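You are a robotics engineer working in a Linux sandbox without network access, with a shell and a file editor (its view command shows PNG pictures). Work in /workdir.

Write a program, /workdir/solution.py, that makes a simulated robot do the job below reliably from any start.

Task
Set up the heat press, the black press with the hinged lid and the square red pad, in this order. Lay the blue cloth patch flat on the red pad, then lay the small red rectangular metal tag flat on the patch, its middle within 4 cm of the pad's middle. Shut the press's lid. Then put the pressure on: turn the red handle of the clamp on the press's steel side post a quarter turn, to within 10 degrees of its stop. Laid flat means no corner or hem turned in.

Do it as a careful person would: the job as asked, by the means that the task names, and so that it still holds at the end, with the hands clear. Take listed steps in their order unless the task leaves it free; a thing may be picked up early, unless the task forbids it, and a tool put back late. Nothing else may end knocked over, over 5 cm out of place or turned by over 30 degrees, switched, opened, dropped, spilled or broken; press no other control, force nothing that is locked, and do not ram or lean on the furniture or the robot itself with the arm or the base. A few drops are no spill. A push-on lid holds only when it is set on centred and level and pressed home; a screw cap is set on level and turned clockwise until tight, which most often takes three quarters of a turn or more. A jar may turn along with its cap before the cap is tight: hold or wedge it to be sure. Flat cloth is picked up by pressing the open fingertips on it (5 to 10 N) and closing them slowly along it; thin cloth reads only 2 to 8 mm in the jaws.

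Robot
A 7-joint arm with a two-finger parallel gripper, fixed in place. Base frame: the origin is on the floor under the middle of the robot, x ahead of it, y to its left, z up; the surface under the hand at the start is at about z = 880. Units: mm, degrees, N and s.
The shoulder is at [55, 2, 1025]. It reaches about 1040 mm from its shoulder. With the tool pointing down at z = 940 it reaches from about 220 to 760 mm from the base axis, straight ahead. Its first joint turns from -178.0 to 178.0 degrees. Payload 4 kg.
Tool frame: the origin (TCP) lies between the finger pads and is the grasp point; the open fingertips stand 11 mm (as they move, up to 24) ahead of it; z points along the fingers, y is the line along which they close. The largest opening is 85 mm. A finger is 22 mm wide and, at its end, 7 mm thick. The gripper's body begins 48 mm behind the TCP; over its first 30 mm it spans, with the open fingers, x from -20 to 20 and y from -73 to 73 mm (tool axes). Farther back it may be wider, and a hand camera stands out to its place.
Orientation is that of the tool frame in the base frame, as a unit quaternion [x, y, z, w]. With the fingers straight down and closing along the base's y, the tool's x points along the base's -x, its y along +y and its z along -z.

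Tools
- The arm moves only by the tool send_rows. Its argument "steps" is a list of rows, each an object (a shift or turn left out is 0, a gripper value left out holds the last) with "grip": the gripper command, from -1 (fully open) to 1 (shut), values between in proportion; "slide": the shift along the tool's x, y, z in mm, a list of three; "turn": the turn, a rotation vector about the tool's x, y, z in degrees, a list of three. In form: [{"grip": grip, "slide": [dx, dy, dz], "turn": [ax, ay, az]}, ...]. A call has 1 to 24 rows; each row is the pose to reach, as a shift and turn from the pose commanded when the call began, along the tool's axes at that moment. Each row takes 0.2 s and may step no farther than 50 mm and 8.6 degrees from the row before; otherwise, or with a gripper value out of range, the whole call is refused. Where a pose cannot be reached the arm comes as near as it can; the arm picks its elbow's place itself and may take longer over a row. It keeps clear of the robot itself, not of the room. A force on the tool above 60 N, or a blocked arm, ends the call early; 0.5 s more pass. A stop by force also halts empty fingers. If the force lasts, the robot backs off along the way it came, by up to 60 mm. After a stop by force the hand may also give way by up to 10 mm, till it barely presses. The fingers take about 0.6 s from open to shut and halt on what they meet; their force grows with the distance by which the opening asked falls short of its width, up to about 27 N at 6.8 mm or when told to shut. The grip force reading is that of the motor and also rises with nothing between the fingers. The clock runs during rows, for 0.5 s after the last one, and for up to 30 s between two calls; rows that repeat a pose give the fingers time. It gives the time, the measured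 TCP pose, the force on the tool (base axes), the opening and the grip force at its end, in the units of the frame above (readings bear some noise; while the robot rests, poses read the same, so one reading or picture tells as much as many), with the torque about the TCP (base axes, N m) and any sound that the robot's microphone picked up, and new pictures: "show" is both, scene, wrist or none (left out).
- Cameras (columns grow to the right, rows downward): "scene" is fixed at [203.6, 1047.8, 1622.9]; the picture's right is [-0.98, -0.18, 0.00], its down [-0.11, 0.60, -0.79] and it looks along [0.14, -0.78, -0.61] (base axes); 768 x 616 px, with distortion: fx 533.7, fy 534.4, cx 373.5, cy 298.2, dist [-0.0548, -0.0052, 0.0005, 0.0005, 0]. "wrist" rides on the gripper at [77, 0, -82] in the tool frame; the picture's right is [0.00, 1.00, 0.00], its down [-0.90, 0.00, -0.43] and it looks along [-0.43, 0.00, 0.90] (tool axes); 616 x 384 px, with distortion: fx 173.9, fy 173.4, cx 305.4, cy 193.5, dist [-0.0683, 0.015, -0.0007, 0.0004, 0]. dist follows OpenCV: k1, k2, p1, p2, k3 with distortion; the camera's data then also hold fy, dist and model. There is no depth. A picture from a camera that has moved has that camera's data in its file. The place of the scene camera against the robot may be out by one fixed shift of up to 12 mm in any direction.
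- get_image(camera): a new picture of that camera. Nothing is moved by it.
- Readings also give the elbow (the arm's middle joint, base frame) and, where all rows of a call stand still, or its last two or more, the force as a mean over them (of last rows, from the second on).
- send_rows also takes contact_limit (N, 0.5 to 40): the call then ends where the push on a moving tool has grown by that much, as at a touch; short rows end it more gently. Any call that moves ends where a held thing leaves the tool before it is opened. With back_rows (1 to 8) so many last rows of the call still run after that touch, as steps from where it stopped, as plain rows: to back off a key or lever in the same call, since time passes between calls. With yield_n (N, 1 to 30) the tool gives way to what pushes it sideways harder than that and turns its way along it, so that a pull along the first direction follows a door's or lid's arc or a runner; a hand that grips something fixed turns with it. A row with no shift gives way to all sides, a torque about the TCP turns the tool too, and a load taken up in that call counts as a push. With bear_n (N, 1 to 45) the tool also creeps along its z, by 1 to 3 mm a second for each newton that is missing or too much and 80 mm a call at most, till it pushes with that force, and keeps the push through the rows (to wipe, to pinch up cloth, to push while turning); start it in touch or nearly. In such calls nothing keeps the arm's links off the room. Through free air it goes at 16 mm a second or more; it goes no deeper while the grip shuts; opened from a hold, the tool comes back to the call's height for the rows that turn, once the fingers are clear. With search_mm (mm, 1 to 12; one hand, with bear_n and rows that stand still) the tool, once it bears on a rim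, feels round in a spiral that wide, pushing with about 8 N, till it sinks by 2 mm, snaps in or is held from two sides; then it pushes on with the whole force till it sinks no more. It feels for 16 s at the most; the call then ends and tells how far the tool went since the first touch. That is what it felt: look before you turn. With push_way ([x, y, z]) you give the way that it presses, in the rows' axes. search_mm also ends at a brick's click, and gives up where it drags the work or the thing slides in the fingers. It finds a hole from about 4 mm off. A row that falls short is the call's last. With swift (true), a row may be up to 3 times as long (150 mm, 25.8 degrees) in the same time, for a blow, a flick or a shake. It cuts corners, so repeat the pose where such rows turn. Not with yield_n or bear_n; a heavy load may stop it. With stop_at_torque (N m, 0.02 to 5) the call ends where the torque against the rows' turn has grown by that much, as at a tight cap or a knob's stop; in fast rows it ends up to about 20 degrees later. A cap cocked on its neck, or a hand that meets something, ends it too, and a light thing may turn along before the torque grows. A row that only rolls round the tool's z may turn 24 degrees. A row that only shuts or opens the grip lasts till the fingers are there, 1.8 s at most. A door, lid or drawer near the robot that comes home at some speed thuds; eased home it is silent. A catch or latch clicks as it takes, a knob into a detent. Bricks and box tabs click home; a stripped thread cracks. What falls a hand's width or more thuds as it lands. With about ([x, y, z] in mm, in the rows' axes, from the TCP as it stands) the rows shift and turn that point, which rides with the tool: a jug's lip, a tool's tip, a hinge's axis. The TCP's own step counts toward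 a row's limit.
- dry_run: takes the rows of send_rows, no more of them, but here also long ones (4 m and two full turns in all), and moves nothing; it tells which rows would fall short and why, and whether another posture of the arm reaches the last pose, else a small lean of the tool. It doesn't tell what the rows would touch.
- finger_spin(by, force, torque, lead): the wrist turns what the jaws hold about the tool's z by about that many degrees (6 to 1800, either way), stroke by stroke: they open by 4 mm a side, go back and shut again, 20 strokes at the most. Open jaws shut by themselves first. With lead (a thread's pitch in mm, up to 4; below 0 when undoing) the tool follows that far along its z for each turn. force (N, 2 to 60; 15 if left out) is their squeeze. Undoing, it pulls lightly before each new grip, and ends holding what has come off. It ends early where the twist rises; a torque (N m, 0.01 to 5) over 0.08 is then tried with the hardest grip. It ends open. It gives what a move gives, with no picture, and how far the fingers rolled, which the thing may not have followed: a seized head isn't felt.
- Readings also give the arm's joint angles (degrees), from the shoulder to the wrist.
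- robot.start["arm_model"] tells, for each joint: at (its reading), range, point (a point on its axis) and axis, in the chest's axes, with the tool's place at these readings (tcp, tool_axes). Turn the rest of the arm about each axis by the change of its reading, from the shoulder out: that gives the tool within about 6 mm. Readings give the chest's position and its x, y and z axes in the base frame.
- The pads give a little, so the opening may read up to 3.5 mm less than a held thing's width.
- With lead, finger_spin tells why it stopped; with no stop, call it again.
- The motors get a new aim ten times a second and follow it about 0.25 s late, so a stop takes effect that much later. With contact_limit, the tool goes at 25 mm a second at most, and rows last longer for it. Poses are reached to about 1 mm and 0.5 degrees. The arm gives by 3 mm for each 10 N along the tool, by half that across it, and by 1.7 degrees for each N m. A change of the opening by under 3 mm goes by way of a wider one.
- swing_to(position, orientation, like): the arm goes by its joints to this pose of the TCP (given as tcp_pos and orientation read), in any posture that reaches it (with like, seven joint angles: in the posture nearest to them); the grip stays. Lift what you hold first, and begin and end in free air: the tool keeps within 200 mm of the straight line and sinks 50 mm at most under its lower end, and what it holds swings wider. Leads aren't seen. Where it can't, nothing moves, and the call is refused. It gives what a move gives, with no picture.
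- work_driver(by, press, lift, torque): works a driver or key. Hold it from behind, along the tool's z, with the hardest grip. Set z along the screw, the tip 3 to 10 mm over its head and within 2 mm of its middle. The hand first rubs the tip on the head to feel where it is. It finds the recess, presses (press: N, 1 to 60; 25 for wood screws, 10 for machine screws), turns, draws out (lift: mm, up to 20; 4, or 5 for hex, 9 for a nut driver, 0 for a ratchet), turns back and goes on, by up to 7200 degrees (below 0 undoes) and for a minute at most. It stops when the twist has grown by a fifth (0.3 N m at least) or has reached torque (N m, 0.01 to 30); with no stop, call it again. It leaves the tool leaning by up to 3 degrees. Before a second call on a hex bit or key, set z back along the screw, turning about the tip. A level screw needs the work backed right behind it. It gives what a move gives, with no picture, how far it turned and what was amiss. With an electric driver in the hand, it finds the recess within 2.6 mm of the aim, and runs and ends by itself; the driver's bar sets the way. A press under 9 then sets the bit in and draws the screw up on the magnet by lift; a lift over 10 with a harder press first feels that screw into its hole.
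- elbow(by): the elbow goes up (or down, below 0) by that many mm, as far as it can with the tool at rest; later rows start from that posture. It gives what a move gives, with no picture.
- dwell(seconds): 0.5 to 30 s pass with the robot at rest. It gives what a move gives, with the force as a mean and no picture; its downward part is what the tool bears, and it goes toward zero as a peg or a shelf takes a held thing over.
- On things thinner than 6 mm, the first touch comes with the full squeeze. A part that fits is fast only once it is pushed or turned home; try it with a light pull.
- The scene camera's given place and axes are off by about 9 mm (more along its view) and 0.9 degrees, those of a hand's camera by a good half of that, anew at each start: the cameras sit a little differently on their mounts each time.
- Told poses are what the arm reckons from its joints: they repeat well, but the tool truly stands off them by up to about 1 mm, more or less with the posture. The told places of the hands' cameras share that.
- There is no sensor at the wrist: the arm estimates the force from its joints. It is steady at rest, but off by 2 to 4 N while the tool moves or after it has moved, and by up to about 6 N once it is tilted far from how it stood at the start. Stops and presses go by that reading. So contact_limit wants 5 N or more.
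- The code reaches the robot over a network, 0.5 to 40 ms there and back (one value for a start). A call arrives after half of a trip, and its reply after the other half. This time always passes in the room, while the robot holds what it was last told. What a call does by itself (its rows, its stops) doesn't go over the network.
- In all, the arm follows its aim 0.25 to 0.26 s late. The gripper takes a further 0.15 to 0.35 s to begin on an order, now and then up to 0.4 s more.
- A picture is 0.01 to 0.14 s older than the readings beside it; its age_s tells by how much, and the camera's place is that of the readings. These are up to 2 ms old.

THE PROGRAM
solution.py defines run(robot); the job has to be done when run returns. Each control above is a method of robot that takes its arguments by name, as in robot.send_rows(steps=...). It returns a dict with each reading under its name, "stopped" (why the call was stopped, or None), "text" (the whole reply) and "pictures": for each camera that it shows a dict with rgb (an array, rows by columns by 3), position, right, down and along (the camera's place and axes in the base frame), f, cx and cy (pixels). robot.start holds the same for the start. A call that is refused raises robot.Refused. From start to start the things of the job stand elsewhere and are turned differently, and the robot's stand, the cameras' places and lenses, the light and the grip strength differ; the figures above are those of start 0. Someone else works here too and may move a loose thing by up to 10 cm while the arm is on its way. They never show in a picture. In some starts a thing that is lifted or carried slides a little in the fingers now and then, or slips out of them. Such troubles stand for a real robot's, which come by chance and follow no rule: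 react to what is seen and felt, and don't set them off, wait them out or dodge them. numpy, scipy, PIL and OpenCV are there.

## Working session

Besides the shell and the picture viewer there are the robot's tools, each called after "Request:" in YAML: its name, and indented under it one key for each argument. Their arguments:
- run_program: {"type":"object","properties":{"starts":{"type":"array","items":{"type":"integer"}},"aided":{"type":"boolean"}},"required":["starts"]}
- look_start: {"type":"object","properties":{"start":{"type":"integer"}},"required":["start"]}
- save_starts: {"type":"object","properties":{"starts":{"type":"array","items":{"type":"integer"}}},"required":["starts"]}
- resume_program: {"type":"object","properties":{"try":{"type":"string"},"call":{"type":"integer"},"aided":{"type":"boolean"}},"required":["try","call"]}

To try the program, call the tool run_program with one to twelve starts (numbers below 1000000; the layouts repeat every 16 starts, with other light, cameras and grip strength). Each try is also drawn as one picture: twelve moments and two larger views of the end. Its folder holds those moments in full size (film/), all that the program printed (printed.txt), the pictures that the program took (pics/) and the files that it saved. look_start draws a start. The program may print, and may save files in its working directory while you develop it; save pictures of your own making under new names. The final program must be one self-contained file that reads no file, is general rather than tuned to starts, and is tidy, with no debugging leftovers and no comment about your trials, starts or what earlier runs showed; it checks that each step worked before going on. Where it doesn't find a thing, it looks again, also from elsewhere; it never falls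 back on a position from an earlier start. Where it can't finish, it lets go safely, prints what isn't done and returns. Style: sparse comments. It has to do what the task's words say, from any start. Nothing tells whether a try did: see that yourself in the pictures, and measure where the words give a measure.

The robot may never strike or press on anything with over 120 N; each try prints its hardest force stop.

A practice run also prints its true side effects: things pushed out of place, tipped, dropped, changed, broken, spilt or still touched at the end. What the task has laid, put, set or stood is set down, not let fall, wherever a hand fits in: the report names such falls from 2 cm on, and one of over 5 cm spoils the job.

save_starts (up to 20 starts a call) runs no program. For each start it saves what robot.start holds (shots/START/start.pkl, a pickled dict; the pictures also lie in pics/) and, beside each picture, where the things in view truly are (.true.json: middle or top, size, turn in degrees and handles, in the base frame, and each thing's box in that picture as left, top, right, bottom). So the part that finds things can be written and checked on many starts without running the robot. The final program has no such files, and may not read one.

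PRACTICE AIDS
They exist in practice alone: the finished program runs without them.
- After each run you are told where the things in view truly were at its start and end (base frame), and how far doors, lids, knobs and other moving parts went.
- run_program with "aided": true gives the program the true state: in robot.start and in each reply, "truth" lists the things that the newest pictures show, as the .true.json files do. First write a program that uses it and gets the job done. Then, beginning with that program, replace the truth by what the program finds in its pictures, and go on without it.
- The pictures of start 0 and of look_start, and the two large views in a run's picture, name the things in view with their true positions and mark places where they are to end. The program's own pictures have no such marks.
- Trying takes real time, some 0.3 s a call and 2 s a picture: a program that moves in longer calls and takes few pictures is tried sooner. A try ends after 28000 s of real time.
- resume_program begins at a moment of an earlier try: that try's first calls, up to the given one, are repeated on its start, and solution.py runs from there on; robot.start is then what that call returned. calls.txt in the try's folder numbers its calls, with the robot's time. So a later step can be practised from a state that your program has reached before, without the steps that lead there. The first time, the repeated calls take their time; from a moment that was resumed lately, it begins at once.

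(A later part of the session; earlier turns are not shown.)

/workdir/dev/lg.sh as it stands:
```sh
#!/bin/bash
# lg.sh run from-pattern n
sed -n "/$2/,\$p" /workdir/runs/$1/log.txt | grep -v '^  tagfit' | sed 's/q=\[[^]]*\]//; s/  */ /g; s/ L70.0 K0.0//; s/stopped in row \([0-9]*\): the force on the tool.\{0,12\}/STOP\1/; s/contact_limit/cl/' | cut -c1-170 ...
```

Request:
run_program:
  starts: [1,3,4,7,9,10,11,12]
  aided: true

```text
start 1: the program ran to its end; ended at 130 s after 66 calls; force stops 0; side effects: none; picture: runs/014_start1/film.png
truly, at the start (base frame, mm): blue cloth patch middle [374.0, 397.0, 883.0], its own corners [[324.0, 451.0, 883.0], [324.0, 352.0, 886.0], [422.0, 344.0, 884.0], [422.0, 443.0, 885.0]], 100% lying open; heat press pad top [585.0, 230.0, 952.0], turned -90.0 degrees; red aluminium tag middle [463.0, 610.0, 881.0], turned -118.0 degrees; heat press lid middle [680.0, 230.0, 1102.0], turned to 70.0 degrees (shut 0.0, open 70.0); heat press clamp lever middle [526.0, 69.0, 1014.0], turned to 0.0 degrees (shut 0.0, open 90.0); red failed print middle [390.0, -125.0, 893.0], turned -88.0 degrees; swarf brush middle [500.0, 30.0, 897.0], turned -90.0 degrees; yellow failed print middle [390.0, -175.0, 893.0], turned -87.0 degrees; scrap granulator lid middle [624.0, -160.0, 1106.0], turned to -0.0 degrees (shut 0.0, open 100.0); heat press power switch middle [467.0, 145.0, 915.0], turned to -0.0 degrees (shut 0.0, open 24.0); scrap granulator front roller middle [617.0, -160.0, 1033.0], turned to -0.0 degrees (shut 0.0, open 360.0); failed prints tray middle [390.0, -200.0, 889.0], turned -90.0 degrees; green failed print middle [390.0, -225.0, 893.0], turned -91.0 degrees; scrap granulator rear roller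 middle [642.0, -160.0, 1033.0], turned to -0.0 degrees (shut 0.0, open 360.0); heat press heat dial middle [462.0, 210.0, 917.0], turned to 0.0 degrees (shut 0.0, open 240.0); white failed print middle [390.0, -275.0, 893.0], turned -96.0 degrees
truly, at the end (base frame, mm): heat press pad top [585.0, 230.0, 952.0], turned -90.0 degrees; heat press lid middle [592.0, 230.0, 976.0], turned to 0.8 degrees (shut 0.0, open 70.0); heat press clamp lever middle [485.0, 118.0, 1020.0], turned to 90.0 degrees (shut 0.0, open 90.0); heat press power switch middle [467.0, 145.0, 915.0], turned to -0.0 degrees (shut 0.0, open 24.0); heat press heat dial middle [462.0, 210.0, 917.0], turned to 0.0 degrees (shut 0.0, open 240.0); swarf brush middle [500.0, 30.0, 897.0], turned -90.0 degrees; heat press middle [610.0, 227.0, 967.0], turned -90.0 degrees; white cloth patch middle [374.0, 267.0, 883.0], its own corners [[324.0, 321.0, 884.0], [324.0, 222.0, 883.0], [422.0, 214.0, 883.0], [423.0, 313.0, 883.0]], 100% lying open; scrap granulator lid middle [624.0, -160.0, 1106.0], turned to -0.0 degrees (shut 0.0, open 100.0); scrap granulator front roller middle [617.0, -160.0, 1033.0], turned to -0.0 degrees (shut 0.0, open 360.0); red failed print middle [390.0, -125.0, 893.0], turned -88.0 degrees; scrap granulator rear roller middle [642.0, -160.0, 1033.0], turned to -0.0 degrees (shut 0.0, open 360.0); yellow failed print middle [390.0, -175.0, 893.0], turned -87.0 degrees; scrap granulator flake box middle [621.0, -160.0, 915.0], slid to 0.0 (shut 0.0, open 100.0); failed prints tray middle [390.0, -200.0, 889.0], turned -90.0 degrees; green failed print middle [390.0, -225.0, 893.0], turned -91.0 degrees
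truly, parts that move: heat press lid turns from 0 (shut) to 70 (open) degrees: 70 at the start, 0.8 to 70 on the way, 0.8 at the end; heat press clamp lever turns from 0 (shut) to 90 (open) degrees: 0 at the start, 0 to 90 on the way, 90 at the end; scrap granulator lid turns from 0 (shut) to 100 (open) degrees: -0 at the start, -0 to -0 on the way, -0 at the end; heat press power switch turns from 0 (shut) to 24 (open) degrees: -0 at the start, -0 to -0 on the way, -0 at the end; scrap granulator front roller turns from 0 (shut) to 360 (open) degrees: -0 at the start, -0 to -0 on the way, -0 at the end; scrap granulator rear roller turns from 0 (shut) to 360 (open) degrees: -0 at the start, -0 to -0 on the way, -0 at the end; heat press heat dial turns from 0 (shut) to 240 (open) degrees: 0 at the start, 0 to 0 on the way, 0 at the end; heat press clamp sleeve slides from 0 (shut) to 10 (open) mm: -0 at the start, -0 to -0 on the way, -0 at the end
SUM frame err [-1.2  0.4 -0.8] -0.29 mount [ -1.8  -2.8 -10.1   0.3  -0.6   0.4]
SUM tag err [-1.2  0.8 -0.8] -0.3
The press is set up.
SUM end C[-7,-2,1]1.0 T[-1,0,2]y178t1 L0.8 K90.0 cpu 4

start 3: the program ran to its end; ended at 123 s after 66 calls; force stops 0; side effects: none; picture: runs/014_start3/film.png
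truly, at the start (base frame, mm): blue cloth patch middle [324.0, 397.0, 883.0], its own corners [[274.0, 451.0, 883.0], [274.0, 352.0, 886.0], [372.0, 344.0, 884.0], [372.0, 443.0, 885.0]], 100% lying open; heat press pad top [535.0, 230.0, 952.0], turned -90.0 degrees; red aluminium tag middle [432.0, 632.0, 881.0], turned 12.0 degrees; heat press lid middle [630.0, 230.0, 1102.0], turned to 70.0 degrees (shut 0.0, open 70.0); heat press clamp lever middle [476.0, 69.0, 1014.0], turned to 0.0 degrees (shut 0.0, open 90.0); heat press clamp sleeve middle [480.0, 114.0, 1024.0], slid to -0.0 (shut 0.0, open 10.0); swarf brush middle [450.0, 30.0, 897.0], turned -90.0 degrees; scrap granulator lid middle [574.0, -160.0, 1106.0], turned to -0.0 degrees (shut 0.0, open 100.0); red failed print middle [340.0, -125.0, 893.0], turned -88.0 degrees; heat press power switch middle [417.0, 145.0, 915.0], turned to -0.0 degrees (shut 0.0, open 24.0); yellow failed print middle [340.0, -175.0, 893.0], turned -87.0 degrees; heat press heat dial middle [412.0, 210.0, 917.0], turned to 0.0 degrees (shut 0.0, open 240.0); failed prints tray middle [340.0, -200.0, 889.0], turned -90.0 degrees; green failed print middle [340.0, -225.0, 893.0], turned -91.0 degrees; scrap granulator flake box middle [571.0, -160.0, 915.0], slid to 0.0 (shut 0.0, open 100.0); white failed print middle [340.0, -275.0, 893.0], turned -96.0 degrees
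truly, at the end (base frame, mm): heat press pad top [535.0, 230.0, 952.0], turned -90.0 degrees; heat press lid middle [542.0, 229.0, 976.0], turned to 0.8 degrees (shut 0.0, open 70.0); heat press clamp lever middle [435.0, 118.0, 1020.0], turned to 90.0 degrees (shut 0.0, open 90.0); heat press clamp sleeve middle [480.0, 114.0, 1030.0], slid to 5.6 (shut 0.0, open 10.0); heat press power switch middle [417.0, 145.0, 915.0], turned to -0.0 degrees (shut 0.0, open 24.0); heat press heat dial middle [412.0, 210.0, 917.0], turned to 0.0 degrees (shut 0.0, open 240.0); swarf brush middle [450.0, 30.0, 897.0], turned -90.0 degrees; heat press middle [560.0, 227.0, 967.0], turned -90.0 degrees; white cloth patch middle [324.0, 267.0, 883.0], its own corners [[274.0, 321.0, 884.0], [274.0, 222.0, 883.0], [372.0, 214.0, 883.0], [373.0, 313.0, 883.0]], 100% lying open; scrap granulator lid middle [574.0, -160.0, 1106.0], turned to -0.0 degrees (shut 0.0, open 100.0); red failed print middle [340.0, -125.0, 893.0], turned -88.0 degrees; yellow failed print middle [340.0, -175.0, 893.0], turned -87.0 degrees; scrap granulator flake box middle [571.0, -160.0, 915.0], slid to 0.0 (shut 0.0, open 100.0); failed prints tray middle [340.0, -200.0, 889.0], turned -90.0 degrees; green failed print middle [340.0, -225.0, 893.0], turned -91.0 degrees; heat press plug middle [808.0, 180.0, 980.0], turned -90.0 degrees
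truly, parts that move: heat press lid turns from 0 (shut) to 70 (open) degrees: 70 at the start, 0.8 to 70 on the way, 0.8 at the end; heat press clamp lever turns from 0 (shut) to 90 (open) degrees: 0 at the start, 0 to 90 on the way, 90 at the end; heat press clamp sleeve slides from 0 (shut) to 10 (open) mm: -0 at the start, -0 to 5.6 on the way, 5.6 at the end; scrap granulator lid turns from 0 (shut) to 100 (open) degrees: -0 at the start, -0 to -0 on the way, -0 at the end; heat press power switch turns from 0 (shut) to 24 (open) degrees: -0 at the start, -0 to -0 on the way, -0 at the end; heat press heat dial turns from 0 (shut) to 240 (open) degrees: 0 at the start, 0 to 0 on the way, 0 at the end; scrap granulator flake box slides from 0 (shut) to 100 (open) mm: 0 at the start, 0 to 0 on the way, 0 at the end; badge press lever turns from 0 (shut) to 80 (open) degrees: -0 at the start, -0 to -0 on the way, -0 at the end
SUM frame err [ 0.5  2.8 -2.9] 0.91 mount [ 3.2  0.2  4.2 -0.1 -0.3  0.6]
SUM tag err [-2.6  2.  -2.9] 0.9
The press is set up.
SUM end C[-5,-2,1]1.0 T[2,0,2]y0t1 L0.8 K90.0 cpu 4

start 4: the program ran to its end; ended at 130 s after 65 calls; force stops 0; side effects: none; picture: runs/014_start4/film.png
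truly, at the start (base frame, mm): blue cloth patch middle [324.0, 397.0, 883.0], its own corners [[274.0, 451.0, 883.0], [274.0, 352.0, 886.0], [372.0, 344.0, 884.0], [372.0, 443.0, 885.0]], 100% lying open; heat press pad top [535.0, 230.0, 952.0], turned -90.0 degrees; red aluminium tag middle [307.0, 558.0, 881.0], turned 96.0 degrees; heat press lid middle [630.0, 230.0, 1102.0], turned to 70.0 degrees (shut 0.0, open 70.0); heat press clamp lever middle [476.0, 69.0, 1014.0], turned to 0.0 degrees (shut 0.0, open 90.0); heat press clamp sleeve middle [480.0, 114.0, 1024.0], slid to -0.0 (shut 0.0, open 10.0); swarf brush middle [450.0, 30.0, 897.0], turned -90.0 degrees; scrap granulator lid middle [574.0, -160.0, 1106.0], turned to -0.0 degrees (shut 0.0, open 100.0); red failed print middle [340.0, -125.0, 893.0], turned -88.0 degrees; heat press power switch middle [417.0, 145.0, 915.0], turned to -0.0 degrees (shut 0.0, open 24.0); yellow failed print middle [340.0, -175.0, 893.0], turned -87.0 degrees; heat press heat dial middle [412.0, 210.0, 917.0], turned to 0.0 degrees (shut 0.0, open 240.0); failed prints tray middle [340.0, -200.0, 889.0], turned -90.0 degrees; green failed print middle [340.0, -225.0, 893.0], turned -91.0 degrees; scrap granulator flake box middle [571.0, -160.0, 915.0], slid to 0.0 (shut 0.0, open 100.0); white failed print middle [340.0, -275.0, 893.0], turned -96.0 degrees
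truly, at the end (base frame, mm): heat press pad top [535.0, 230.0, 952.0], turned -90.0 degrees; heat press lid middle [542.0, 230.0, 976.0], turned to 0.8 degrees (shut 0.0, open 70.0); heat press clamp lever middle [435.0, 118.0, 1020.0], turned to 90.0 degrees (shut 0.0, open 90.0); heat press power switch middle [417.0, 145.0, 915.0], turned to -0.0 degrees (shut 0.0, open 24.0); heat press heat dial middle [412.0, 210.0, 917.0], turned to 0.0 degrees (shut 0.0, open 240.0); swarf brush middle [450.0, 30.0, 897.0], turned -90.0 degrees; heat press middle [560.0, 227.0, 967.0], turned -90.0 degrees; white cloth patch middle [324.0, 267.0, 883.0], its own corners [[274.0, 321.0, 884.0], [274.0, 222.0, 883.0], [372.0, 214.0, 883.0], [373.0, 313.0, 883.0]], 100% lying open; scrap granulator lid middle [574.0, -160.0, 1106.0], turned to -0.0 degrees (shut 0.0, open 100.0); red failed print middle [340.0, -125.0, 893.0], turned -88.0 degrees; yellow failed print middle [340.0, -175.0, 893.0], turned -87.0 degrees; scrap granulator flake box middle [571.0, -160.0, 915.0], slid to 0.0 (shut 0.0, open 100.0); failed prints tray middle [340.0, -200.0, 889.0], turned -90.0 degrees; green failed print middle [340.0, -225.0, 893.0], turned -91.0 degrees; heat press plug middle [808.0, 180.0, 980.0], turned -90.0 degrees; heat press cord middle [762.0, 199.0, 900.0]
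truly, parts that move: heat press lid turns from 0 (shut) to 70 (open) degrees: 70 at the start, 0.8 to 70 on the way, 0.8 at the end; heat press clamp lever turns from 0 (shut) to 90 (open) degrees: 0 at the start, 0 to 90 on the way, 90 at the end; heat press clamp sleeve slides from 0 (shut) to 10 (open) mm: -0 at the start, -0 to -0 on the way, -0 at the end; scrap granulator lid turns from 0 (shut) to 100 (open) degrees: -0 at the start, -0 to -0 on the way, -0 at the end; heat press power switch turns from 0 (shut) to 24 (open) degrees: -0 at the start, -0 to -0 on the way, -0 at the end; heat press heat dial turns from 0 (shut) to 240 (open) degrees: 0 at the start, 0 to 0 on the way, 0 at the end; scrap granulator flake box slides from 0 (shut) to 100 (open) mm: 0 at the start, 0 to 0 on the way, 0 at the end; badge press lever turns from 0 (shut) to 80 (open) degrees: -0 at the start, -0 to -0 on the way, -0 at the end
SUM frame err [ 0.1  0.1 -0.9] -0.16 mount [ 1.4 -5.6  5.4  0.   0.  -0.2]
SUM tag err [-0.8 -0.5 -0.9] -0.2
The press is set up.
SUM end C[-7,-3,1]1.0 T[1,0,2]y90t1 L0.8 K90.0 cpu 4

start 7: the program ran to its end; ended at 123 s after 65 calls; force stops 0; side effects: none; picture: runs/014_start7/film.png
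truly, at the start (base frame, mm): blue cloth patch middle [274.0, 397.0, 883.0], its own corners [[224.0, 451.0, 883.0], [224.0, 352.0, 886.0], [322.0, 344.0, 884.0], [322.0, 443.0, 885.0]], 100% lying open; heat press pad top [485.0, 230.0, 952.0], turned -90.0 degrees; red aluminium tag middle [428.0, 456.0, 881.0], turned -53.0 degrees; heat press lid middle [580.0, 230.0, 1102.0], turned to 70.0 degrees (shut 0.0, open 70.0); heat press clamp lever middle [426.0, 69.0, 1014.0], turned to 0.0 degrees (shut 0.0, open 90.0); heat press clamp sleeve middle [430.0, 114.0, 1024.0], slid to -0.0 (shut 0.0, open 10.0); scrap granulator lid middle [524.0, -160.0, 1106.0], turned to -0.0 degrees (shut 0.0, open 100.0); scrap granulator front roller middle [517.0, -160.0, 1033.0], turned to -0.0 degrees (shut 0.0, open 360.0); swarf brush middle [400.0, 30.0, 897.0], turned -90.0 degrees; scrap granulator rear roller middle [542.0, -160.0, 1033.0], turned to -0.0 degrees (shut 0.0, open 360.0); heat press power switch middle [367.0, 145.0, 915.0], turned to -0.0 degrees (shut 0.0, open 24.0); red failed print middle [290.0, -125.0, 893.0], turned -88.0 degrees; yellow failed print middle [290.0, -175.0, 893.0], turned -87.0 degrees; scrap granulator flake box middle [521.0, -160.0, 915.0], slid to 0.0 (shut 0.0, open 100.0); heat press heat dial middle [362.0, 210.0, 917.0], turned to 0.0 degrees (shut 0.0, open 240.0); failed prints tray middle [290.0, -200.0, 889.0], turned -90.0 degrees
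truly, at the end (base frame, mm): heat press pad top [485.0, 230.0, 952.0], turned -90.0 degrees; heat press lid middle [492.0, 230.0, 976.0], turned to 0.8 degrees (shut 0.0, open 70.0); heat press clamp lever middle [385.0, 118.0, 1020.0], turned to 90.0 degrees (shut 0.0, open 90.0); heat press power switch middle [367.0, 145.0, 915.0], turned to -0.0 degrees (shut 0.0, open 24.0); heat press heat dial middle [362.0, 210.0, 917.0], turned to 0.0 degrees (shut 0.0, open 240.0); swarf brush middle [400.0, 30.0, 897.0], turned -90.0 degrees; heat press middle [510.0, 227.0, 967.0], turned -90.0 degrees; white cloth patch middle [274.0, 267.0, 883.0], its own corners [[224.0, 321.0, 884.0], [224.0, 222.0, 883.0], [322.0, 214.0, 883.0], [323.0, 313.0, 883.0]], 100% lying open; scrap granulator lid middle [524.0, -160.0, 1106.0], turned to -0.0 degrees (shut 0.0, open 100.0); scrap granulator front roller middle [517.0, -160.0, 1033.0], turned to -0.0 degrees (shut 0.0, open 360.0); red failed print middle [290.0, -125.0, 893.0], turned -88.0 degrees; scrap granulator rear roller middle [542.0, -160.0, 1033.0], turned to -0.0 degrees (shut 0.0, open 360.0); yellow failed print middle [290.0, -175.0, 893.0], turned -87.0 degrees; scrap granulator flake box middle [521.0, -160.0, 915.0], slid to 0.0 (shut 0.0, open 100.0); failed prints tray middle [290.0, -200.0, 889.0], turned -90.0 degrees; green failed print middle [290.0, -225.0, 893.0], turned -91.0 degrees
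truly, parts that move: heat press lid turns from 0 (shut) to 70 (open) degrees: 70 at the start, 0.8 to 70 on the way, 0.8 at the end; heat press clamp lever turns from 0 (shut) to 90 (open) degrees: 0 at the start, 0 to 90 on the way, 90 at the end; heat press clamp sleeve slides from 0 (shut) to 10 (open) mm: -0 at the start, -0 to -0 on the way, -0 at the end; scrap granulator lid turns from 0 (shut) to 100 (open) degrees: -0 at the start, -0 to -0 on the way, -0 at the end; scrap granulator front roller turns from 0 (shut) to 360 (open) degrees: -0 at the start, -0 to -0 on the way, -0 at the end; scrap granulator rear roller turns from 0 (shut) to 360 (open) degrees: -0 at the start, -0 to -0 on the way, -0 at the end; heat press power switch turns from 0 (shut) to 24 (open) degrees: -0 at the start, -0 to -0 on the way, -0 at the end; scrap granulator flake box slides from 0 (shut) to 100 (open) mm: 0 at the start, 0 to 0 on the way, 0 at the end
SUM frame err [-0.1 -0.6 -1.9] -0.0 mount [-0.6 -0.3 -0.7  0.   0.2 -0. ]
SUM tag err [-1.7 -1.  -1.9] -0.0
The press is set up.
SUM end C[-6,-3,1]1.0 T[2,-2,2]y-91t1 L0.8 K90.0 cpu 5

start 9: the program ran to its end; ended at 122 s after 65 calls; force stops 0; side effects: none; picture: runs/014_start9/film.png
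truly, at the start (base frame, mm): blue cloth patch middle [274.0, 397.0, 883.0], its own corners [[224.0, 451.0, 883.0], [224.0, 352.0, 886.0], [322.0, 344.0, 884.0], [322.0, 443.0, 885.0]], 100% lying open; heat press pad top [485.0, 230.0, 952.0], turned -90.0 degrees; red aluminium tag middle [387.0, 482.0, 881.0], turned -81.0 degrees; heat press lid middle [580.0, 230.0, 1102.0], turned to 70.0 degrees (shut 0.0, open 70.0); heat press clamp lever middle [426.0, 69.0, 1014.0], turned to 0.0 degrees (shut 0.0, open 90.0); heat press clamp sleeve middle [430.0, 114.0, 1024.0], slid to -0.0 (shut 0.0, open 10.0); scrap granulator lid middle [524.0, -160.0, 1106.0], turned to -0.0 degrees (shut 0.0, open 100.0); swarf brush middle [400.0, 30.0, 897.0], turned -90.0 degrees; scrap granulator front roller middle [517.0, -160.0, 1033.0], turned to -0.0 degrees (shut 0.0, open 360.0); scrap granulator rear roller middle [542.0, -160.0, 1033.0], turned to -0.0 degrees (shut 0.0, open 360.0); heat press power switch middle [367.0, 145.0, 915.0], turned to -0.0 degrees (shut 0.0, open 24.0); red failed print middle [290.0, -125.0, 893.0], turned -88.0 degrees; heat press heat dial middle [362.0, 210.0, 917.0], turned to 0.0 degrees (shut 0.0, open 240.0); scrap granulator flake box middle [521.0, -160.0, 915.0], slid to 0.0 (shut 0.0, open 100.0); yellow failed print middle [290.0, -175.0, 893.0], turned -87.0 degrees; failed prints tray middle [290.0, -200.0, 889.0], turned -90.0 degrees
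truly, at the end (base frame, mm): heat press pad top [485.0, 230.0, 952.0], turned -90.0 degrees; heat press lid middle [492.0, 229.0, 975.0], turned to 0.6 degrees (shut 0.0, open 70.0); heat press clamp lever middle [385.0, 118.0, 1019.0], turned to 89.9 degrees (shut 0.0, open 90.0); heat press power switch middle [367.0, 145.0, 915.0], turned to 0.0 degrees (shut 0.0, open 24.0); heat press heat dial middle [362.0, 210.0, 917.0], turned to 0.0 degrees (shut 0.0, open 240.0); swarf brush middle [400.0, 30.0, 897.0], turned -90.0 degrees; heat press middle [510.0, 227.0, 967.0], turned -90.0 degrees; white cloth patch middle [274.0, 267.0, 883.0], its own corners [[224.0, 321.0, 884.0], [224.0, 222.0, 883.0], [322.0, 214.0, 883.0], [323.0, 313.0, 883.0]], 100% lying open; scrap granulator lid middle [524.0, -160.0, 1106.0], turned to -0.0 degrees (shut 0.0, open 100.0); scrap granulator front roller middle [517.0, -160.0, 1033.0], turned to -0.0 degrees (shut 0.0, open 360.0); red failed print middle [290.0, -125.0, 893.0], turned -88.0 degrees; scrap granulator rear roller middle [542.0, -160.0, 1033.0], turned to -0.0 degrees (shut 0.0, open 360.0); yellow failed print middle [290.0, -175.0, 893.0], turned -87.0 degrees; scrap granulator flake box middle [521.0, -160.0, 915.0], slid to 0.0 (shut 0.0, open 100.0); failed prints tray middle [290.0, -200.0, 889.0], turned -90.0 degrees; green failed print middle [290.0, -225.0, 893.0], turned -91.0 degrees
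truly, parts that move: heat press lid turns from 0 (shut) to 70 (open) degrees: 70 at the start, 0.6 to 70 on the way, 0.6 at the end; heat press clamp lever turns from 0 (shut) to 90 (open) degrees: 0 at the start, 0 to 90 on the way, 89.9 at the end; heat press clamp sleeve slides from 0 (shut) to 10 (open) mm: -0 at the start, -0 to -0 on the way, -0 at the end; scrap granulator lid turns from 0 (shut) to 100 (open) degrees: -0 at the start, -0 to -0 on the way, -0 at the end; scrap granulator front roller turns from 0 (shut) to 360 (open) degrees: -0 at the start, -0 to -0 on the way, -0 at the end; scrap granulator rear roller turns from 0 (shut) to 360 (open) degrees: -0 at the start, -0 to -0 on the way, -0 at the end; heat press power switch turns from 0 (shut) to 24 (open) degrees: -0 at the start, -0 to -0 on the way, 0 at the end; heat press heat dial turns from 0 (shut) to 240 (open) degrees: 0 at the start, 0 to 0 on the way, 0 at the end
SUM frame err [-0.1 -0.3 -2.8] -0.1 mount [-2.3 -0.9  1.4  0.1  0.   0.1]
SUM tag err [-1.2 -1.9 -2.8] 0.9
The press is set up.
SUM end C[-6,-3,1]1.0 T[3,-1,2]y-91t1 L0.6 K89.9 cpu 5

start 10: the program ran to its end; ended at 229 s after 132 calls; force stops 0; side effects: none; picture: runs/014_start10/film.png
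truly, at the start (base frame, mm): blue cloth patch middle [324.0, 397.0, 883.0], its own corners [[274.0, 451.0, 883.0], [274.0, 352.0, 886.0], [372.0, 344.0, 884.0], [372.0, 443.0, 885.0]], 100% lying open; heat press pad top [535.0, 230.0, 952.0], turned -90.0 degrees; red aluminium tag middle [398.0, 579.0, 881.0], turned 103.0 degrees; heat press lid middle [630.0, 230.0, 1102.0], turned to 70.0 degrees (shut 0.0, open 70.0); heat press clamp lever middle [476.0, 69.0, 1014.0], turned to 0.0 degrees (shut 0.0, open 90.0); heat press clamp sleeve middle [480.0, 114.0, 1024.0], slid to -0.0 (shut 0.0, open 10.0); swarf brush middle [450.0, 30.0, 897.0], turned -90.0 degrees; scrap granulator lid middle [574.0, -160.0, 1106.0], turned to -0.0 degrees (shut 0.0, open 100.0); red failed print middle [340.0, -125.0, 893.0], turned -88.0 degrees; heat press power switch middle [417.0, 145.0, 915.0], turned to -0.0 degrees (shut 0.0, open 24.0); yellow failed print middle [340.0, -175.0, 893.0], turned -87.0 degrees; heat press heat dial middle [412.0, 210.0, 917.0], turned to 0.0 degrees (shut 0.0, open 240.0); failed prints tray middle [340.0, -200.0, 889.0], turned -90.0 degrees; green failed print middle [340.0, -225.0, 893.0], turned -91.0 degrees; scrap granulator flake box middle [571.0, -160.0, 915.0], slid to 0.0 (shut 0.0, open 100.0); white failed print middle [340.0, -275.0, 893.0], turned -96.0 degrees
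truly, at the end (base frame, mm): heat press pad top [535.0, 230.0, 952.0], turned -90.0 degrees; heat press lid middle [542.0, 229.0, 975.0], turned to 0.6 degrees (shut 0.0, open 70.0); heat press clamp lever middle [435.0, 118.0, 1019.0], turned to 89.9 degrees (shut 0.0, open 90.0); heat press clamp sleeve middle [480.0, 114.0, 1029.0], slid to 4.9 (shut 0.0, open 10.0); heat press power switch middle [417.0, 145.0, 915.0], turned to 0.0 degrees (shut 0.0, open 24.0); heat press heat dial middle [412.0, 210.0, 917.0], turned to 0.0 degrees (shut 0.0, open 240.0); swarf brush middle [450.0, 30.0, 897.0], turned -90.0 degrees; heat press middle [560.0, 227.0, 967.0], turned -90.0 degrees; white cloth patch middle [324.0, 267.0, 883.0], its own corners [[274.0, 321.0, 884.0], [274.0, 222.0, 883.0], [372.0, 214.0, 883.0], [373.0, 313.0, 883.0]], 100% lying open; scrap granulator lid middle [574.0, -160.0, 1106.0], turned to -0.0 degrees (shut 0.0, open 100.0); red failed print middle [340.0, -125.0, 893.0], turned -88.0 degrees; yellow failed print middle [340.0, -175.0, 893.0], turned -87.0 degrees; scrap granulator flake box middle [571.0, -160.0, 915.0], slid to 0.0 (shut 0.0, open 100.0); failed prints tray middle [340.0, -200.0, 889.0], turned -90.0 degrees; green failed print middle [340.0, -225.0, 893.0], turned -91.0 degrees; heat press plug middle [808.0, 180.0, 980.0], turned -90.0 degrees
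truly, parts that move: heat press lid turns from 0 (shut) to 70 (open) degrees: 70 at the start, 0.6 to 70 on the way, 0.6 at the end; heat press clamp lever turns from 0 (shut) to 90 (open) degrees: 0 at the start, 0 to 90 on the way, 89.9 at the end; heat press clamp sleeve slides from 0 (shut) to 10 (open) mm: -0 at the start, -0 to 5.3 on the way, 4.9 at the end; scrap granulator lid turns from 0 (shut) to 100 (open) degrees: -0 at the start, -0 to -0 on the way, -0 at the end; heat press power switch turns from 0 (shut) to 24 (open) degrees: -0 at the start, -0 to -0 on the way, 0 at the end; heat press heat dial turns from 0 (shut) to 240 (open) degrees: 0 at the start, 0 to 0 on the way, 0 at the end; scrap granulator flake box slides from 0 (shut) to 100 (open) mm: 0 at the start, 0 to 0 on the way, 0 at the end; badge press lever turns from 0 (shut) to 80 (open) degrees: -0 at the start, -0 to -0 on the way, -0 at the end
SUM frame err [-0.4  0.  -2.8] -0.15 mount [-3.5  3.  -8.  -0.3 -0.3 -0.1]
SUM tag err [-0.3  0.  -2.8] -1.2
SUM tag err [-1.3 -0.5 -2.8] -0.2
SUM tag err [-0.8  0.1 -2.8] -0.2
SUM tag err [-0.3 -0.1 -2.8] 0.8
SUM tag err [-3.8  2.1 -5.8] 1.8
The press is set up.
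SUM end C[-6,-3,1]1.0 T[-2,1,4]y-136t179 L0.7 K90.0 cpu 12

start 11: the program ran to its end; ended at 124 s after 62 calls; force stops 0; side effects: none; picture: runs/014_start11/film.png
truly, at the start (base frame, mm): blue cloth patch middle [374.0, 447.0, 883.0], its own corners [[324.0, 501.0, 883.0], [324.0, 402.0, 886.0], [422.0, 394.0, 884.0], [422.0, 493.0, 885.0]], 100% lying open; heat press pad top [585.0, 280.0, 952.0], turned -90.0 degrees; red aluminium tag middle [471.0, 513.0, 881.0], turned -92.0 degrees; heat press lid middle [680.0, 280.0, 1102.0], turned to 70.0 degrees (shut 0.0, open 70.0); heat press clamp lever middle [526.0, 119.0, 1014.0], turned to 0.0 degrees (shut 0.0, open 90.0); red failed print middle [390.0, -75.0, 893.0], turned -88.0 degrees; heat press clamp sleeve middle [530.0, 164.0, 1024.0], slid to -0.0 (shut 0.0, open 10.0); yellow failed print middle [390.0, -125.0, 893.0], turned -87.0 degrees; scrap granulator lid middle [624.0, -110.0, 1106.0], turned to -0.0 degrees (shut 0.0, open 100.0); swarf brush middle [500.0, 80.0, 897.0], turned -90.0 degrees; failed prints tray middle [390.0, -150.0, 889.0], turned -90.0 degrees; green failed print middle [390.0, -175.0, 893.0], turned -91.0 degrees; heat press power switch middle [467.0, 195.0, 915.0], turned to -0.0 degrees (shut 0.0, open 24.0); white failed print middle [390.0, -225.0, 893.0], turned -96.0 degrees; scrap granulator flake box middle [621.0, -110.0, 915.0], slid to 0.0 (shut 0.0, open 100.0); heat press heat dial middle [462.0, 260.0, 917.0], turned to 0.0 degrees (shut 0.0, open 240.0)
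truly, at the end (base frame, mm): heat press pad top [585.0, 280.0, 952.0], turned -90.0 degrees; heat press lid middle [592.0, 280.0, 976.0], turned to 0.8 degrees (shut 0.0, open 70.0); heat press clamp lever middle [485.0, 168.0, 1020.0], turned to 89.8 degrees (shut 0.0, open 90.0); heat press clamp sleeve middle [530.0, 164.0, 1029.0], slid to 5.6 (shut 0.0, open 10.0); heat press power switch middle [467.0, 195.0, 915.0], turned to -0.0 degrees (shut 0.0, open 24.0); heat press heat dial middle [462.0, 260.0, 917.0], turned to 0.0 degrees (shut 0.0, open 240.0); swarf brush middle [500.0, 80.0, 897.0], turned -90.0 degrees; heat press middle [610.0, 277.0, 967.0], turned -90.0 degrees; white cloth patch middle [374.0, 317.0, 883.0], its own corners [[324.0, 371.0, 884.0], [324.0, 272.0, 883.0], [422.0, 264.0, 883.0], [423.0, 363.0, 883.0]], 100% lying open; scrap granulator lid middle [624.0, -110.0, 1106.0], turned to -0.0 degrees (shut 0.0, open 100.0); red failed print middle [390.0, -75.0, 893.0], turned -88.0 degrees; yellow failed print middle [390.0, -125.0, 893.0], turned -87.0 degrees; scrap granulator flake box middle [621.0, -110.0, 915.0], slid to 0.0 (shut 0.0, open 100.0); failed prints tray middle [390.0, -150.0, 889.0], turned -90.0 degrees; green failed print middle [390.0, -175.0, 893.0], turned -91.0 degrees; heat press plug middle [858.0, 230.0, 980.0], turned -90.0 degrees
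truly, parts that move: heat press lid turns from 0 (shut) to 70 (open) degrees: 70 at the start, 0.8 to 70 on the way, 0.8 at the end; heat press clamp lever turns from 0 (shut) to 90 (open) degrees: 0 at the start, 0 to 89.8 on the way, 89.8 at the end; heat press clamp sleeve slides from 0 (shut) to 10 (open) mm: -0 at the start, -0 to 5.6 on the way, 5.6 at the end; scrap granulator lid turns from 0 (shut) to 100 (open) degrees: -0 at the start, -0 to -0 on the way, -0 at the end; heat press power switch turns from 0 (shut) to 24 (open) degrees: -0 at the start, -0 to -0 on the way, -0 at the end; scrap granulator flake box slides from 0 (shut) to 100 (open) mm: 0 at the start, 0 to 0 on the way, 0 at the end; heat press heat dial turns from 0 (shut) to 240 (open) degrees: 0 at the start, 0 to 0 on the way, 0 at the end; badge press lever turns from 0 (shut) to 80 (open) degrees: -0 at the start, -0 to -0 on the way, -0 at the end
SUM frame err [-1.  -1.6 -1.5] -0.22 mount [ 3.7  2.  -3.3  0.2 -0.3  0. ]
SUM tag err [-0.6 -1.4 -1.5] 0.8
The press is set up.
SUM end C[-6,-5,1]1.0 T[0,-1,2]y-90t1 L0.8 K89.8 cpu 4

start 12: the program ran to its end; ended at 124 s after 66 calls; force stops 0; side effects: none; picture: runs/014_start12/film.png
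truly, at the start (base frame, mm): blue cloth patch middle [274.0, 397.0, 883.0], its own corners [[224.0, 451.0, 883.0], [224.0, 352.0, 886.0], [322.0, 344.0, 884.0], [322.0, 443.0, 885.0]], 100% lying open; heat press pad top [485.0, 230.0, 952.0], turned -90.0 degrees; red aluminium tag middle [329.0, 511.0, 881.0], turned -67.0 degrees; heat press lid middle [580.0, 230.0, 1102.0], turned to 70.0 degrees (shut 0.0, open 70.0); heat press clamp lever middle [426.0, 69.0, 1014.0], turned to 0.0 degrees (shut 0.0, open 90.0); heat press clamp sleeve middle [430.0, 114.0, 1024.0], slid to -0.0 (shut 0.0, open 10.0); scrap granulator lid middle [524.0, -160.0, 1106.0], turned to -0.0 degrees (shut 0.0, open 100.0); swarf brush middle [400.0, 30.0, 897.0], turned -90.0 degrees; scrap granulator front roller middle [517.0, -160.0, 1033.0], turned to -0.0 degrees (shut 0.0, open 360.0); scrap granulator rear roller middle [542.0, -160.0, 1033.0], turned to -0.0 degrees (shut 0.0, open 360.0); heat press power switch middle [367.0, 145.0, 915.0], turned to -0.0 degrees (shut 0.0, open 24.0); red failed print middle [290.0, -125.0, 893.0], turned -88.0 degrees; heat press heat dial middle [362.0, 210.0, 917.0], turned to 0.0 degrees (shut 0.0, open 240.0); scrap granulator flake box middle [521.0, -160.0, 915.0], slid to 0.0 (shut 0.0, open 100.0); yellow failed print middle [290.0, -175.0, 893.0], turned -87.0 degrees; failed prints tray middle [290.0, -200.0, 889.0], turned -90.0 degrees
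truly, at the end (base frame, mm): heat press pad top [485.0, 230.0, 952.0], turned -90.0 degrees; heat press lid middle [492.0, 230.0, 976.0], turned to 0.8 degrees (shut 0.0, open 70.0); heat press clamp lever middle [385.0, 118.0, 1020.0], turned to 90.0 degrees (shut 0.0, open 90.0); heat press power switch middle [367.0, 145.0, 915.0], turned to -0.0 degrees (shut 0.0, open 24.0); heat press heat dial middle [362.0, 210.0, 917.0], turned to 0.0 degrees (shut 0.0, open 240.0); swarf brush middle [400.0, 30.0, 897.0], turned -90.0 degrees; heat press middle [510.0, 227.0, 967.0], turned -90.0 degrees; white cloth patch middle [274.0, 267.0, 883.0], its own corners [[224.0, 321.0, 884.0], [224.0, 222.0, 883.0], [322.0, 214.0, 883.0], [323.0, 313.0, 883.0]], 100% lying open; scrap granulator lid middle [524.0, -160.0, 1106.0], turned to -0.0 degrees (shut 0.0, open 100.0); scrap granulator front roller middle [517.0, -160.0, 1033.0], turned to -0.0 degrees (shut 0.0, open 360.0); red failed print middle [290.0, -125.0, 893.0], turned -88.0 degrees; scrap granulator rear roller middle [542.0, -160.0, 1033.0], turned to -0.0 degrees (shut 0.0, open 360.0); yellow failed print middle [290.0, -175.0, 893.0], turned -87.0 degrees; scrap granulator flake box middle [521.0, -160.0, 915.0], slid to 0.0 (shut 0.0, open 100.0); failed prints tray middle [290.0, -200.0, 889.0], turned -90.0 degrees; green failed print middle [290.0, -225.0, 893.0], turned -91.0 degrees
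truly, parts that move: heat press lid turns from 0 (shut) to 70 (open) degrees: 70 at the start, 0.8 to 70 on the way, 0.8 at the end; heat press clamp lever turns from 0 (shut) to 90 (open) degrees: 0 at the start, 0 to 90 on the way, 90 at the end; heat press clamp sleeve slides from 0 (shut) to 10 (open) mm: -0 at the start, -0 to -0 on the way, -0 at the end; scrap granulator lid turns from 0 (shut) to 100 (open) degrees: -0 at the start, -0 to -0 on the way, -0 at the end; scrap granulator front roller turns from 0 (shut) to 360 (open) degrees: -0 at the start, -0 to -0 on the way, -0 at the end; scrap granulator rear roller turns from 0 (shut) to 360 (open) degrees: -0 at the start, -0 to -0 on the way, -0 at the end; heat press power switch turns from 0 (shut) to 24 (open) degrees: -0 at the start, -0 to -0 on the way, -0 at the end; heat press heat dial turns from 0 (shut) to 240 (open) degrees: 0 at the start, 0 to 0 on the way, 0 at the end
SUM frame err [-1.   0.8 -1.2] -0.11 mount [  0.5   0.6 -12.8   0.1  -0.2  -0.1]
SUM tag err [-2.1  1.7 -1.2] -0.1
The press is set up.
SUM end C[-9,-1,1]1.0 T[1,-2,2]y-45t1 L0.8 K90.0 cpu 5
```

```bash
cd /workdir && dev/lg.sh 014_start10 'SUM tag err' 260 | grep -v 'pic' | cut -c1-150 | sed 's/C\[-[0-9],-[0-9],3\]1.0 //' | sed -n 1,95p; grep -h -A1 -B1 "touch" runs/014_start{1,3,4}/log.txt | grep -v '^--' | sed 's/q=\[[^]]*\]//; s/  */ /g' | cut -c1-170 | grep -A1 -B1 touch | sed -n 5,9p;  grep -h still runs/014_start*/log.txt | tr '\n' ';'
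```

```text
SUM tag err [-0.3 0. -2.8] -1.2
[32] send_6 t=62 p=[399 579 908] F=[1 0 2] o=74.0 T[-120,400,-71]y99t0
 still 1 24 24
[34] send_3 t=63 p=[399 579 908] F=[1 0 2] o=74.0 
[35] send_3 t=64 p=[385 576 951] F=[2 1 1] o=74.0 
[36] send_2 {'cl': 15} t=66 p=[372 573 989] F=[ 4 -1 -1] o=74.0 
travel [-147. 357. 78. 150. 7. 13.] 8 gap,spare [40, 59]
[38] send_8 t=69 p=[ 388 588 1027] F=[ 2 0 -2] o=74.0 
 grasp 3.9 0.5 [-121. 400. -50. 189. 19. 3.] -19 74.0 (array([16.]), array([37.9]))
travel [-149. 396. 30. 189. 19. 3.] 8 gap,spare [46, 27]
[40] send_8 t=72 p=[387 626 979] F=[ 2 1 -1] o=74.0 
SUM tag err [-1.3 -0.5 -2.8] -0.2
[42] send_6 t=74 p=[415 630 908] F=[3 0 2] o=74.0 
 still 24 24 24
[44] send_11 {'cl': 5.0} t=76 p=[414 630 898] F=[2 0 2] o=74.4 STOP9
 touch [-0.6 0.2 -1.1 -0.1 -0.2 -0.1]
[45] send_3 t=78 p=[414 630 902] F=[2 0 7] o=59.6 
[46] send_2 t=78 p=[414 630 919] F=[ 3 -1 -1] o=58.4 T[-119,399,-71]y99t0
travel [ 1. 0. 51. 180. 19. -0.] 32 gap,spare [27, 11]
[47] send_24 t=80 p=[393 631 961] F=[2 0 3] o=48.8 stopped in row 4: the held thing left the tool; th 
[48] send_3 t=81 p=[394 630 958] F=[2 2 1] o=60.8 
[49] send_3 t=82 p=[ 380 627 1000] F=[2 0 0] o=60.8 
travel [-50. -52. 80. 90. 15. 0.] 14 gap,spare [31, 45]
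[50] send_14 t=86 p=[ 484 178 1028] F=[2 1 2] o=60.8 
 patch [-3.5 -3.9] 10562.125 [136.5 147.5] ref 10446.12577247608 [135.2 146.2]
travel [-155. 313. 78. 60. 8. 13.] 11 gap,spare [35, 96]
[53] send_11 t=89 p=[ 381 544 1026] F=[ 0 -1 0] o=60.8 
 grasp 3.9 0.6 [-119. 400. -50. 190. 19. 3.] -19 74.0 (array([16.]), array([38.4]))
travel [-146. 395. 30. 190. 19. 3.] 20 gap,spare [32, 28]
[55] send_20 t=94 p=[390 626 979] F=[ 1 -1 0] o=74.0 
SUM tag err [-0.8 0.1 -2.8] -0.2
[57] send_6 t=96 p=[417 629 909] F=[2 0 2] o=74.0 
 still 24 24 24
[59] send_12 {'cl': 5.0} t=99 p=[416 629 898] F=[ 3 -1 2] o=74.0 STOP9
 touch [-0.2 -0.2 -0.9 -0.1 0.1 0. ]
[60] send_3 t=102 p=[416 629 902] F=[3 0 6] o=59.6 T[-118,399,-71]y99t0
[61] send_2 t=102 p=[416 629 919] F=[1 0 0] o=59.6 T[-118,399,-54]y99t0
travel [ 1. 0. 51. 180. 19. -0.] 33 gap,spare [27, 11]
[62] send_24 t=105 p=[ 346 616 1048] F=[3 0 1] o=48.8 stopped in row 9: the held thing left the tool; th ['heard: thud'] T[-239,397,-71]
[63] send_3 t=106 p=[ 346 617 1047] F=[4 0 0] o=60.8 
[64] send_3 t=107 p=[ 330 615 1090] F=[3 0 0] o=60.8 
travel [-50. -52. 80. 90. 15. 0.] 14 gap,spare [31, 31]
[65] send_14 t=111 p=[ 484 178 1030] F=[1 0 1] o=60.8 
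 patch [-3.5 -4.4] 10538.125 [136.2 147.1] ref 10446.12577247608 [135.2 146.2]
travel [-177. 426. 78. 90. 6. 14.] 14 gap,spare [32, 16]
[68] send_14 t=115 p=[ 360 657 1025] F=[ 1 -1 1] o=60.8 
travel [-210. 120. 170. 90. 0. 6.] 9 gap,spare [60, 35]
[70] send_9 t=118 p=[ 327 350 1120] F=[-1 -1 -1] o=60.8 
travel [-210. 260. 170. 90. 0. 13.] 4 gap,spare [103, 87]
[72] send_4 t=119 p=[ 325 492 1119] F=[ 0 0 -1] o=60.8 
travel [-241. 363. 78. 90. 0. 0.] 4 gap,spare [99, 14]
[74] send_4 t=121 p=[ 295 593 1030] F=[ 0 0 -1] o=60.8 
 grasp 2.5 1.0 [-240. 397. -46. 232. 12. 15.] -19 44.0 (array([20.3]), array([20.2]))
travel [-257. 375. 34. 232. 12. 15.] 22 gap,spare [101, 18]
[76] send_22 t=128 p=[277 606 982] F=[ 1 -1 -1] o=43.6 
SUM tag err [-0.3 -0.1 -2.8] 0.8
[78] send_6 t=130 p=[297 627 912] F=[0 0 1] o=43.6 
 still 24 24 24
[80] send_11 {'cl': 5.0} t=132 p=[296 627 904] F=[1 1 1] o=43.6 STOP8
 touch [ 0.4 -0.2 1.5 0.2 0.1 0.2]
[81] send_1 t=133 p=[296 627 904] F=[0 0 3] o=43.6 
[82] send_3 t=139 p=[295 628 906] F=[-1 2 5] o=29.6 T[-239,398,-71]y51t180
[83] send_2 t=140 p=[296 627 924] F=[ 1 1 -1] o=29.6 T[-238,397,-53]y51t180
travel [ -0. -0. 55. 180. 19. -0.] 30 gap,spare [27, 4]
[84] send_24 t=141 p=[296 627 987] F=[1 0 1] o=18.8 stopped in row 5: the held thing left the tool; th T[-227,388,-68]y62t174
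[85] send_3 t=143 p=[296 627 984] F=[2 1 1] o=41.6 
[86] send_3 t=144 p=[ 287 615 1027] F=[ 1 -1 0] o=41.6 
travel [-50. -52. 80. 90. 15. 0.] 22 gap,spare [31, 31]
[87] send_22 t=149 p=[ 485 178 1029] F=[2 0 0] o=41.6 
 patch [-3.4 -3.7] 10527.375 [136.2 147.1] ref 10446.12577247608 [135.2 146.2]
travel [-177. 426. 78. 90. 6. 14.] 14 gap,spare [32, 16]
[90] send_14 t=153 p=[ 359 656 1027] F=[ 1 0 -2] o=41.6 
travel [-210. 120. 170. 90. 0. 6.] 9 gap,spare [65, 34]
[92] send_9 t=156 p=[ 326 350 1119] F=[ 1 0 -1] o=41.6 
travel [-210. 260. 170. 90. 0. 13.] 4 gap,spare [108, 87]
[94] send_4 t=158 p=[ 326 491 1118] F=[0 1 0] o=41.6 
travel [-229. 354. 78. 90. 0. 0.] 4 gap,spare [99, 17]
[96] send_4 t=160 p=[ 306 584 1027] F=[2 0 0] o=41.6 
 grasp 3.7 3.8 [-231. 388. -51. -28. -12. 7.] -14 74.0 (array([15.6]), array([39.9]))
travel [-213. 379. 32. -28. -12. 7.] 21 gap,spare [28, 12]
[98] send_21 t=165 p=[322 610 981] F=[-1 0 -2] o=74.8 
SUM tag err [-3.8 2.1 -5.8] 1.8
[100] send_6 t=167 p=[302 621 908] F=[ 1 -1 0] o=74.8 
 still 24 24 24
[102] send_11 {'cl': 5.0} t=170 p=[302 622 897] F=[ 0 -1 0] o=74.8 STOP9
 touch [ 0.5 0.4 -1.4 0.1 -0.1 0.1]
[103] send_3 t=172 p=[302 621 902] F=[-1 -2 4] o=60.0 T[-227,389,-68]y63t174
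[104] send_2 t=173 p=[301 622 918] F=[ 0 -1 -2] o=60.0 T[-228,389,-52]y63t174
travel [ 2. -2. 51. 135. 10. -10.] 38 gap,spare [27, 4]
[105] send_24 t=179 p=[ 334 319 1001] F=[1 0 0] o=60.0 T[-200,97,33]y-173t169
[106] send_14 t=182 p=[537 228 999] F=[ 1 -1 1] o=60.0 T[-1,2,30]y-136t174
[107] send_2 t=183 p=[537 228 988] F=[1 0 2] o=60.0 T[-1,1,19]y-136t174
[108] send_4 {'cl': 5.0} t=184 p=[536 228 980] F=[2 0 2] o=60.0 T[-2,1,11]y-136t174
 touch [-0.8 -0.3 0.4 -0. -0. 0.1]
[109] send_3 t=186 p=[536 228 981] F=[2 0 2] o=72.0 T[-3,1,6]y-136t180
 touch [-0. -0.4 0.3 -0. -0.1 0.1]
[36] send_1 t=68 p=[454 596 904] F=[3 0 4] o=43.6 
[42] send_5 {'contact_limit': 5.0} t=80 p=[566 230 984] F=[ 4 -2 -1] o=29.5 C[-8,-2,3]1.0 T[-1,-1,7]y178t0 L70.0 K0.0
 touch [-0.5 -0.6 0.1 0.4 0. -0. ]
[43] send_3 t=82 p=[566 230 984] F=[ 4 -2 0] o=42.5 C[-8,-2,3]1.0 T[-1,-1,6]y178t0 L70.0 K0.0
  still 4015 4015 4896;  still 24 24 24;  still 3977 3997 4974;  still 1 24 24;  still 24 24 24;  still 24 24 24;  still 24 24 24;  still 24 24 24;  still 4097 4100 4920;  still 24 24 24;  still 4072 4072 4902;  still 24 24 24;  still 4007 4007 4980;  still 24 24 24;  still 4025 4025 4800;  still 24 24 24;  still 4075 4075 4926;  still 24 24 24;  still 3979 3979 4902;  still 24 24 24;
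```

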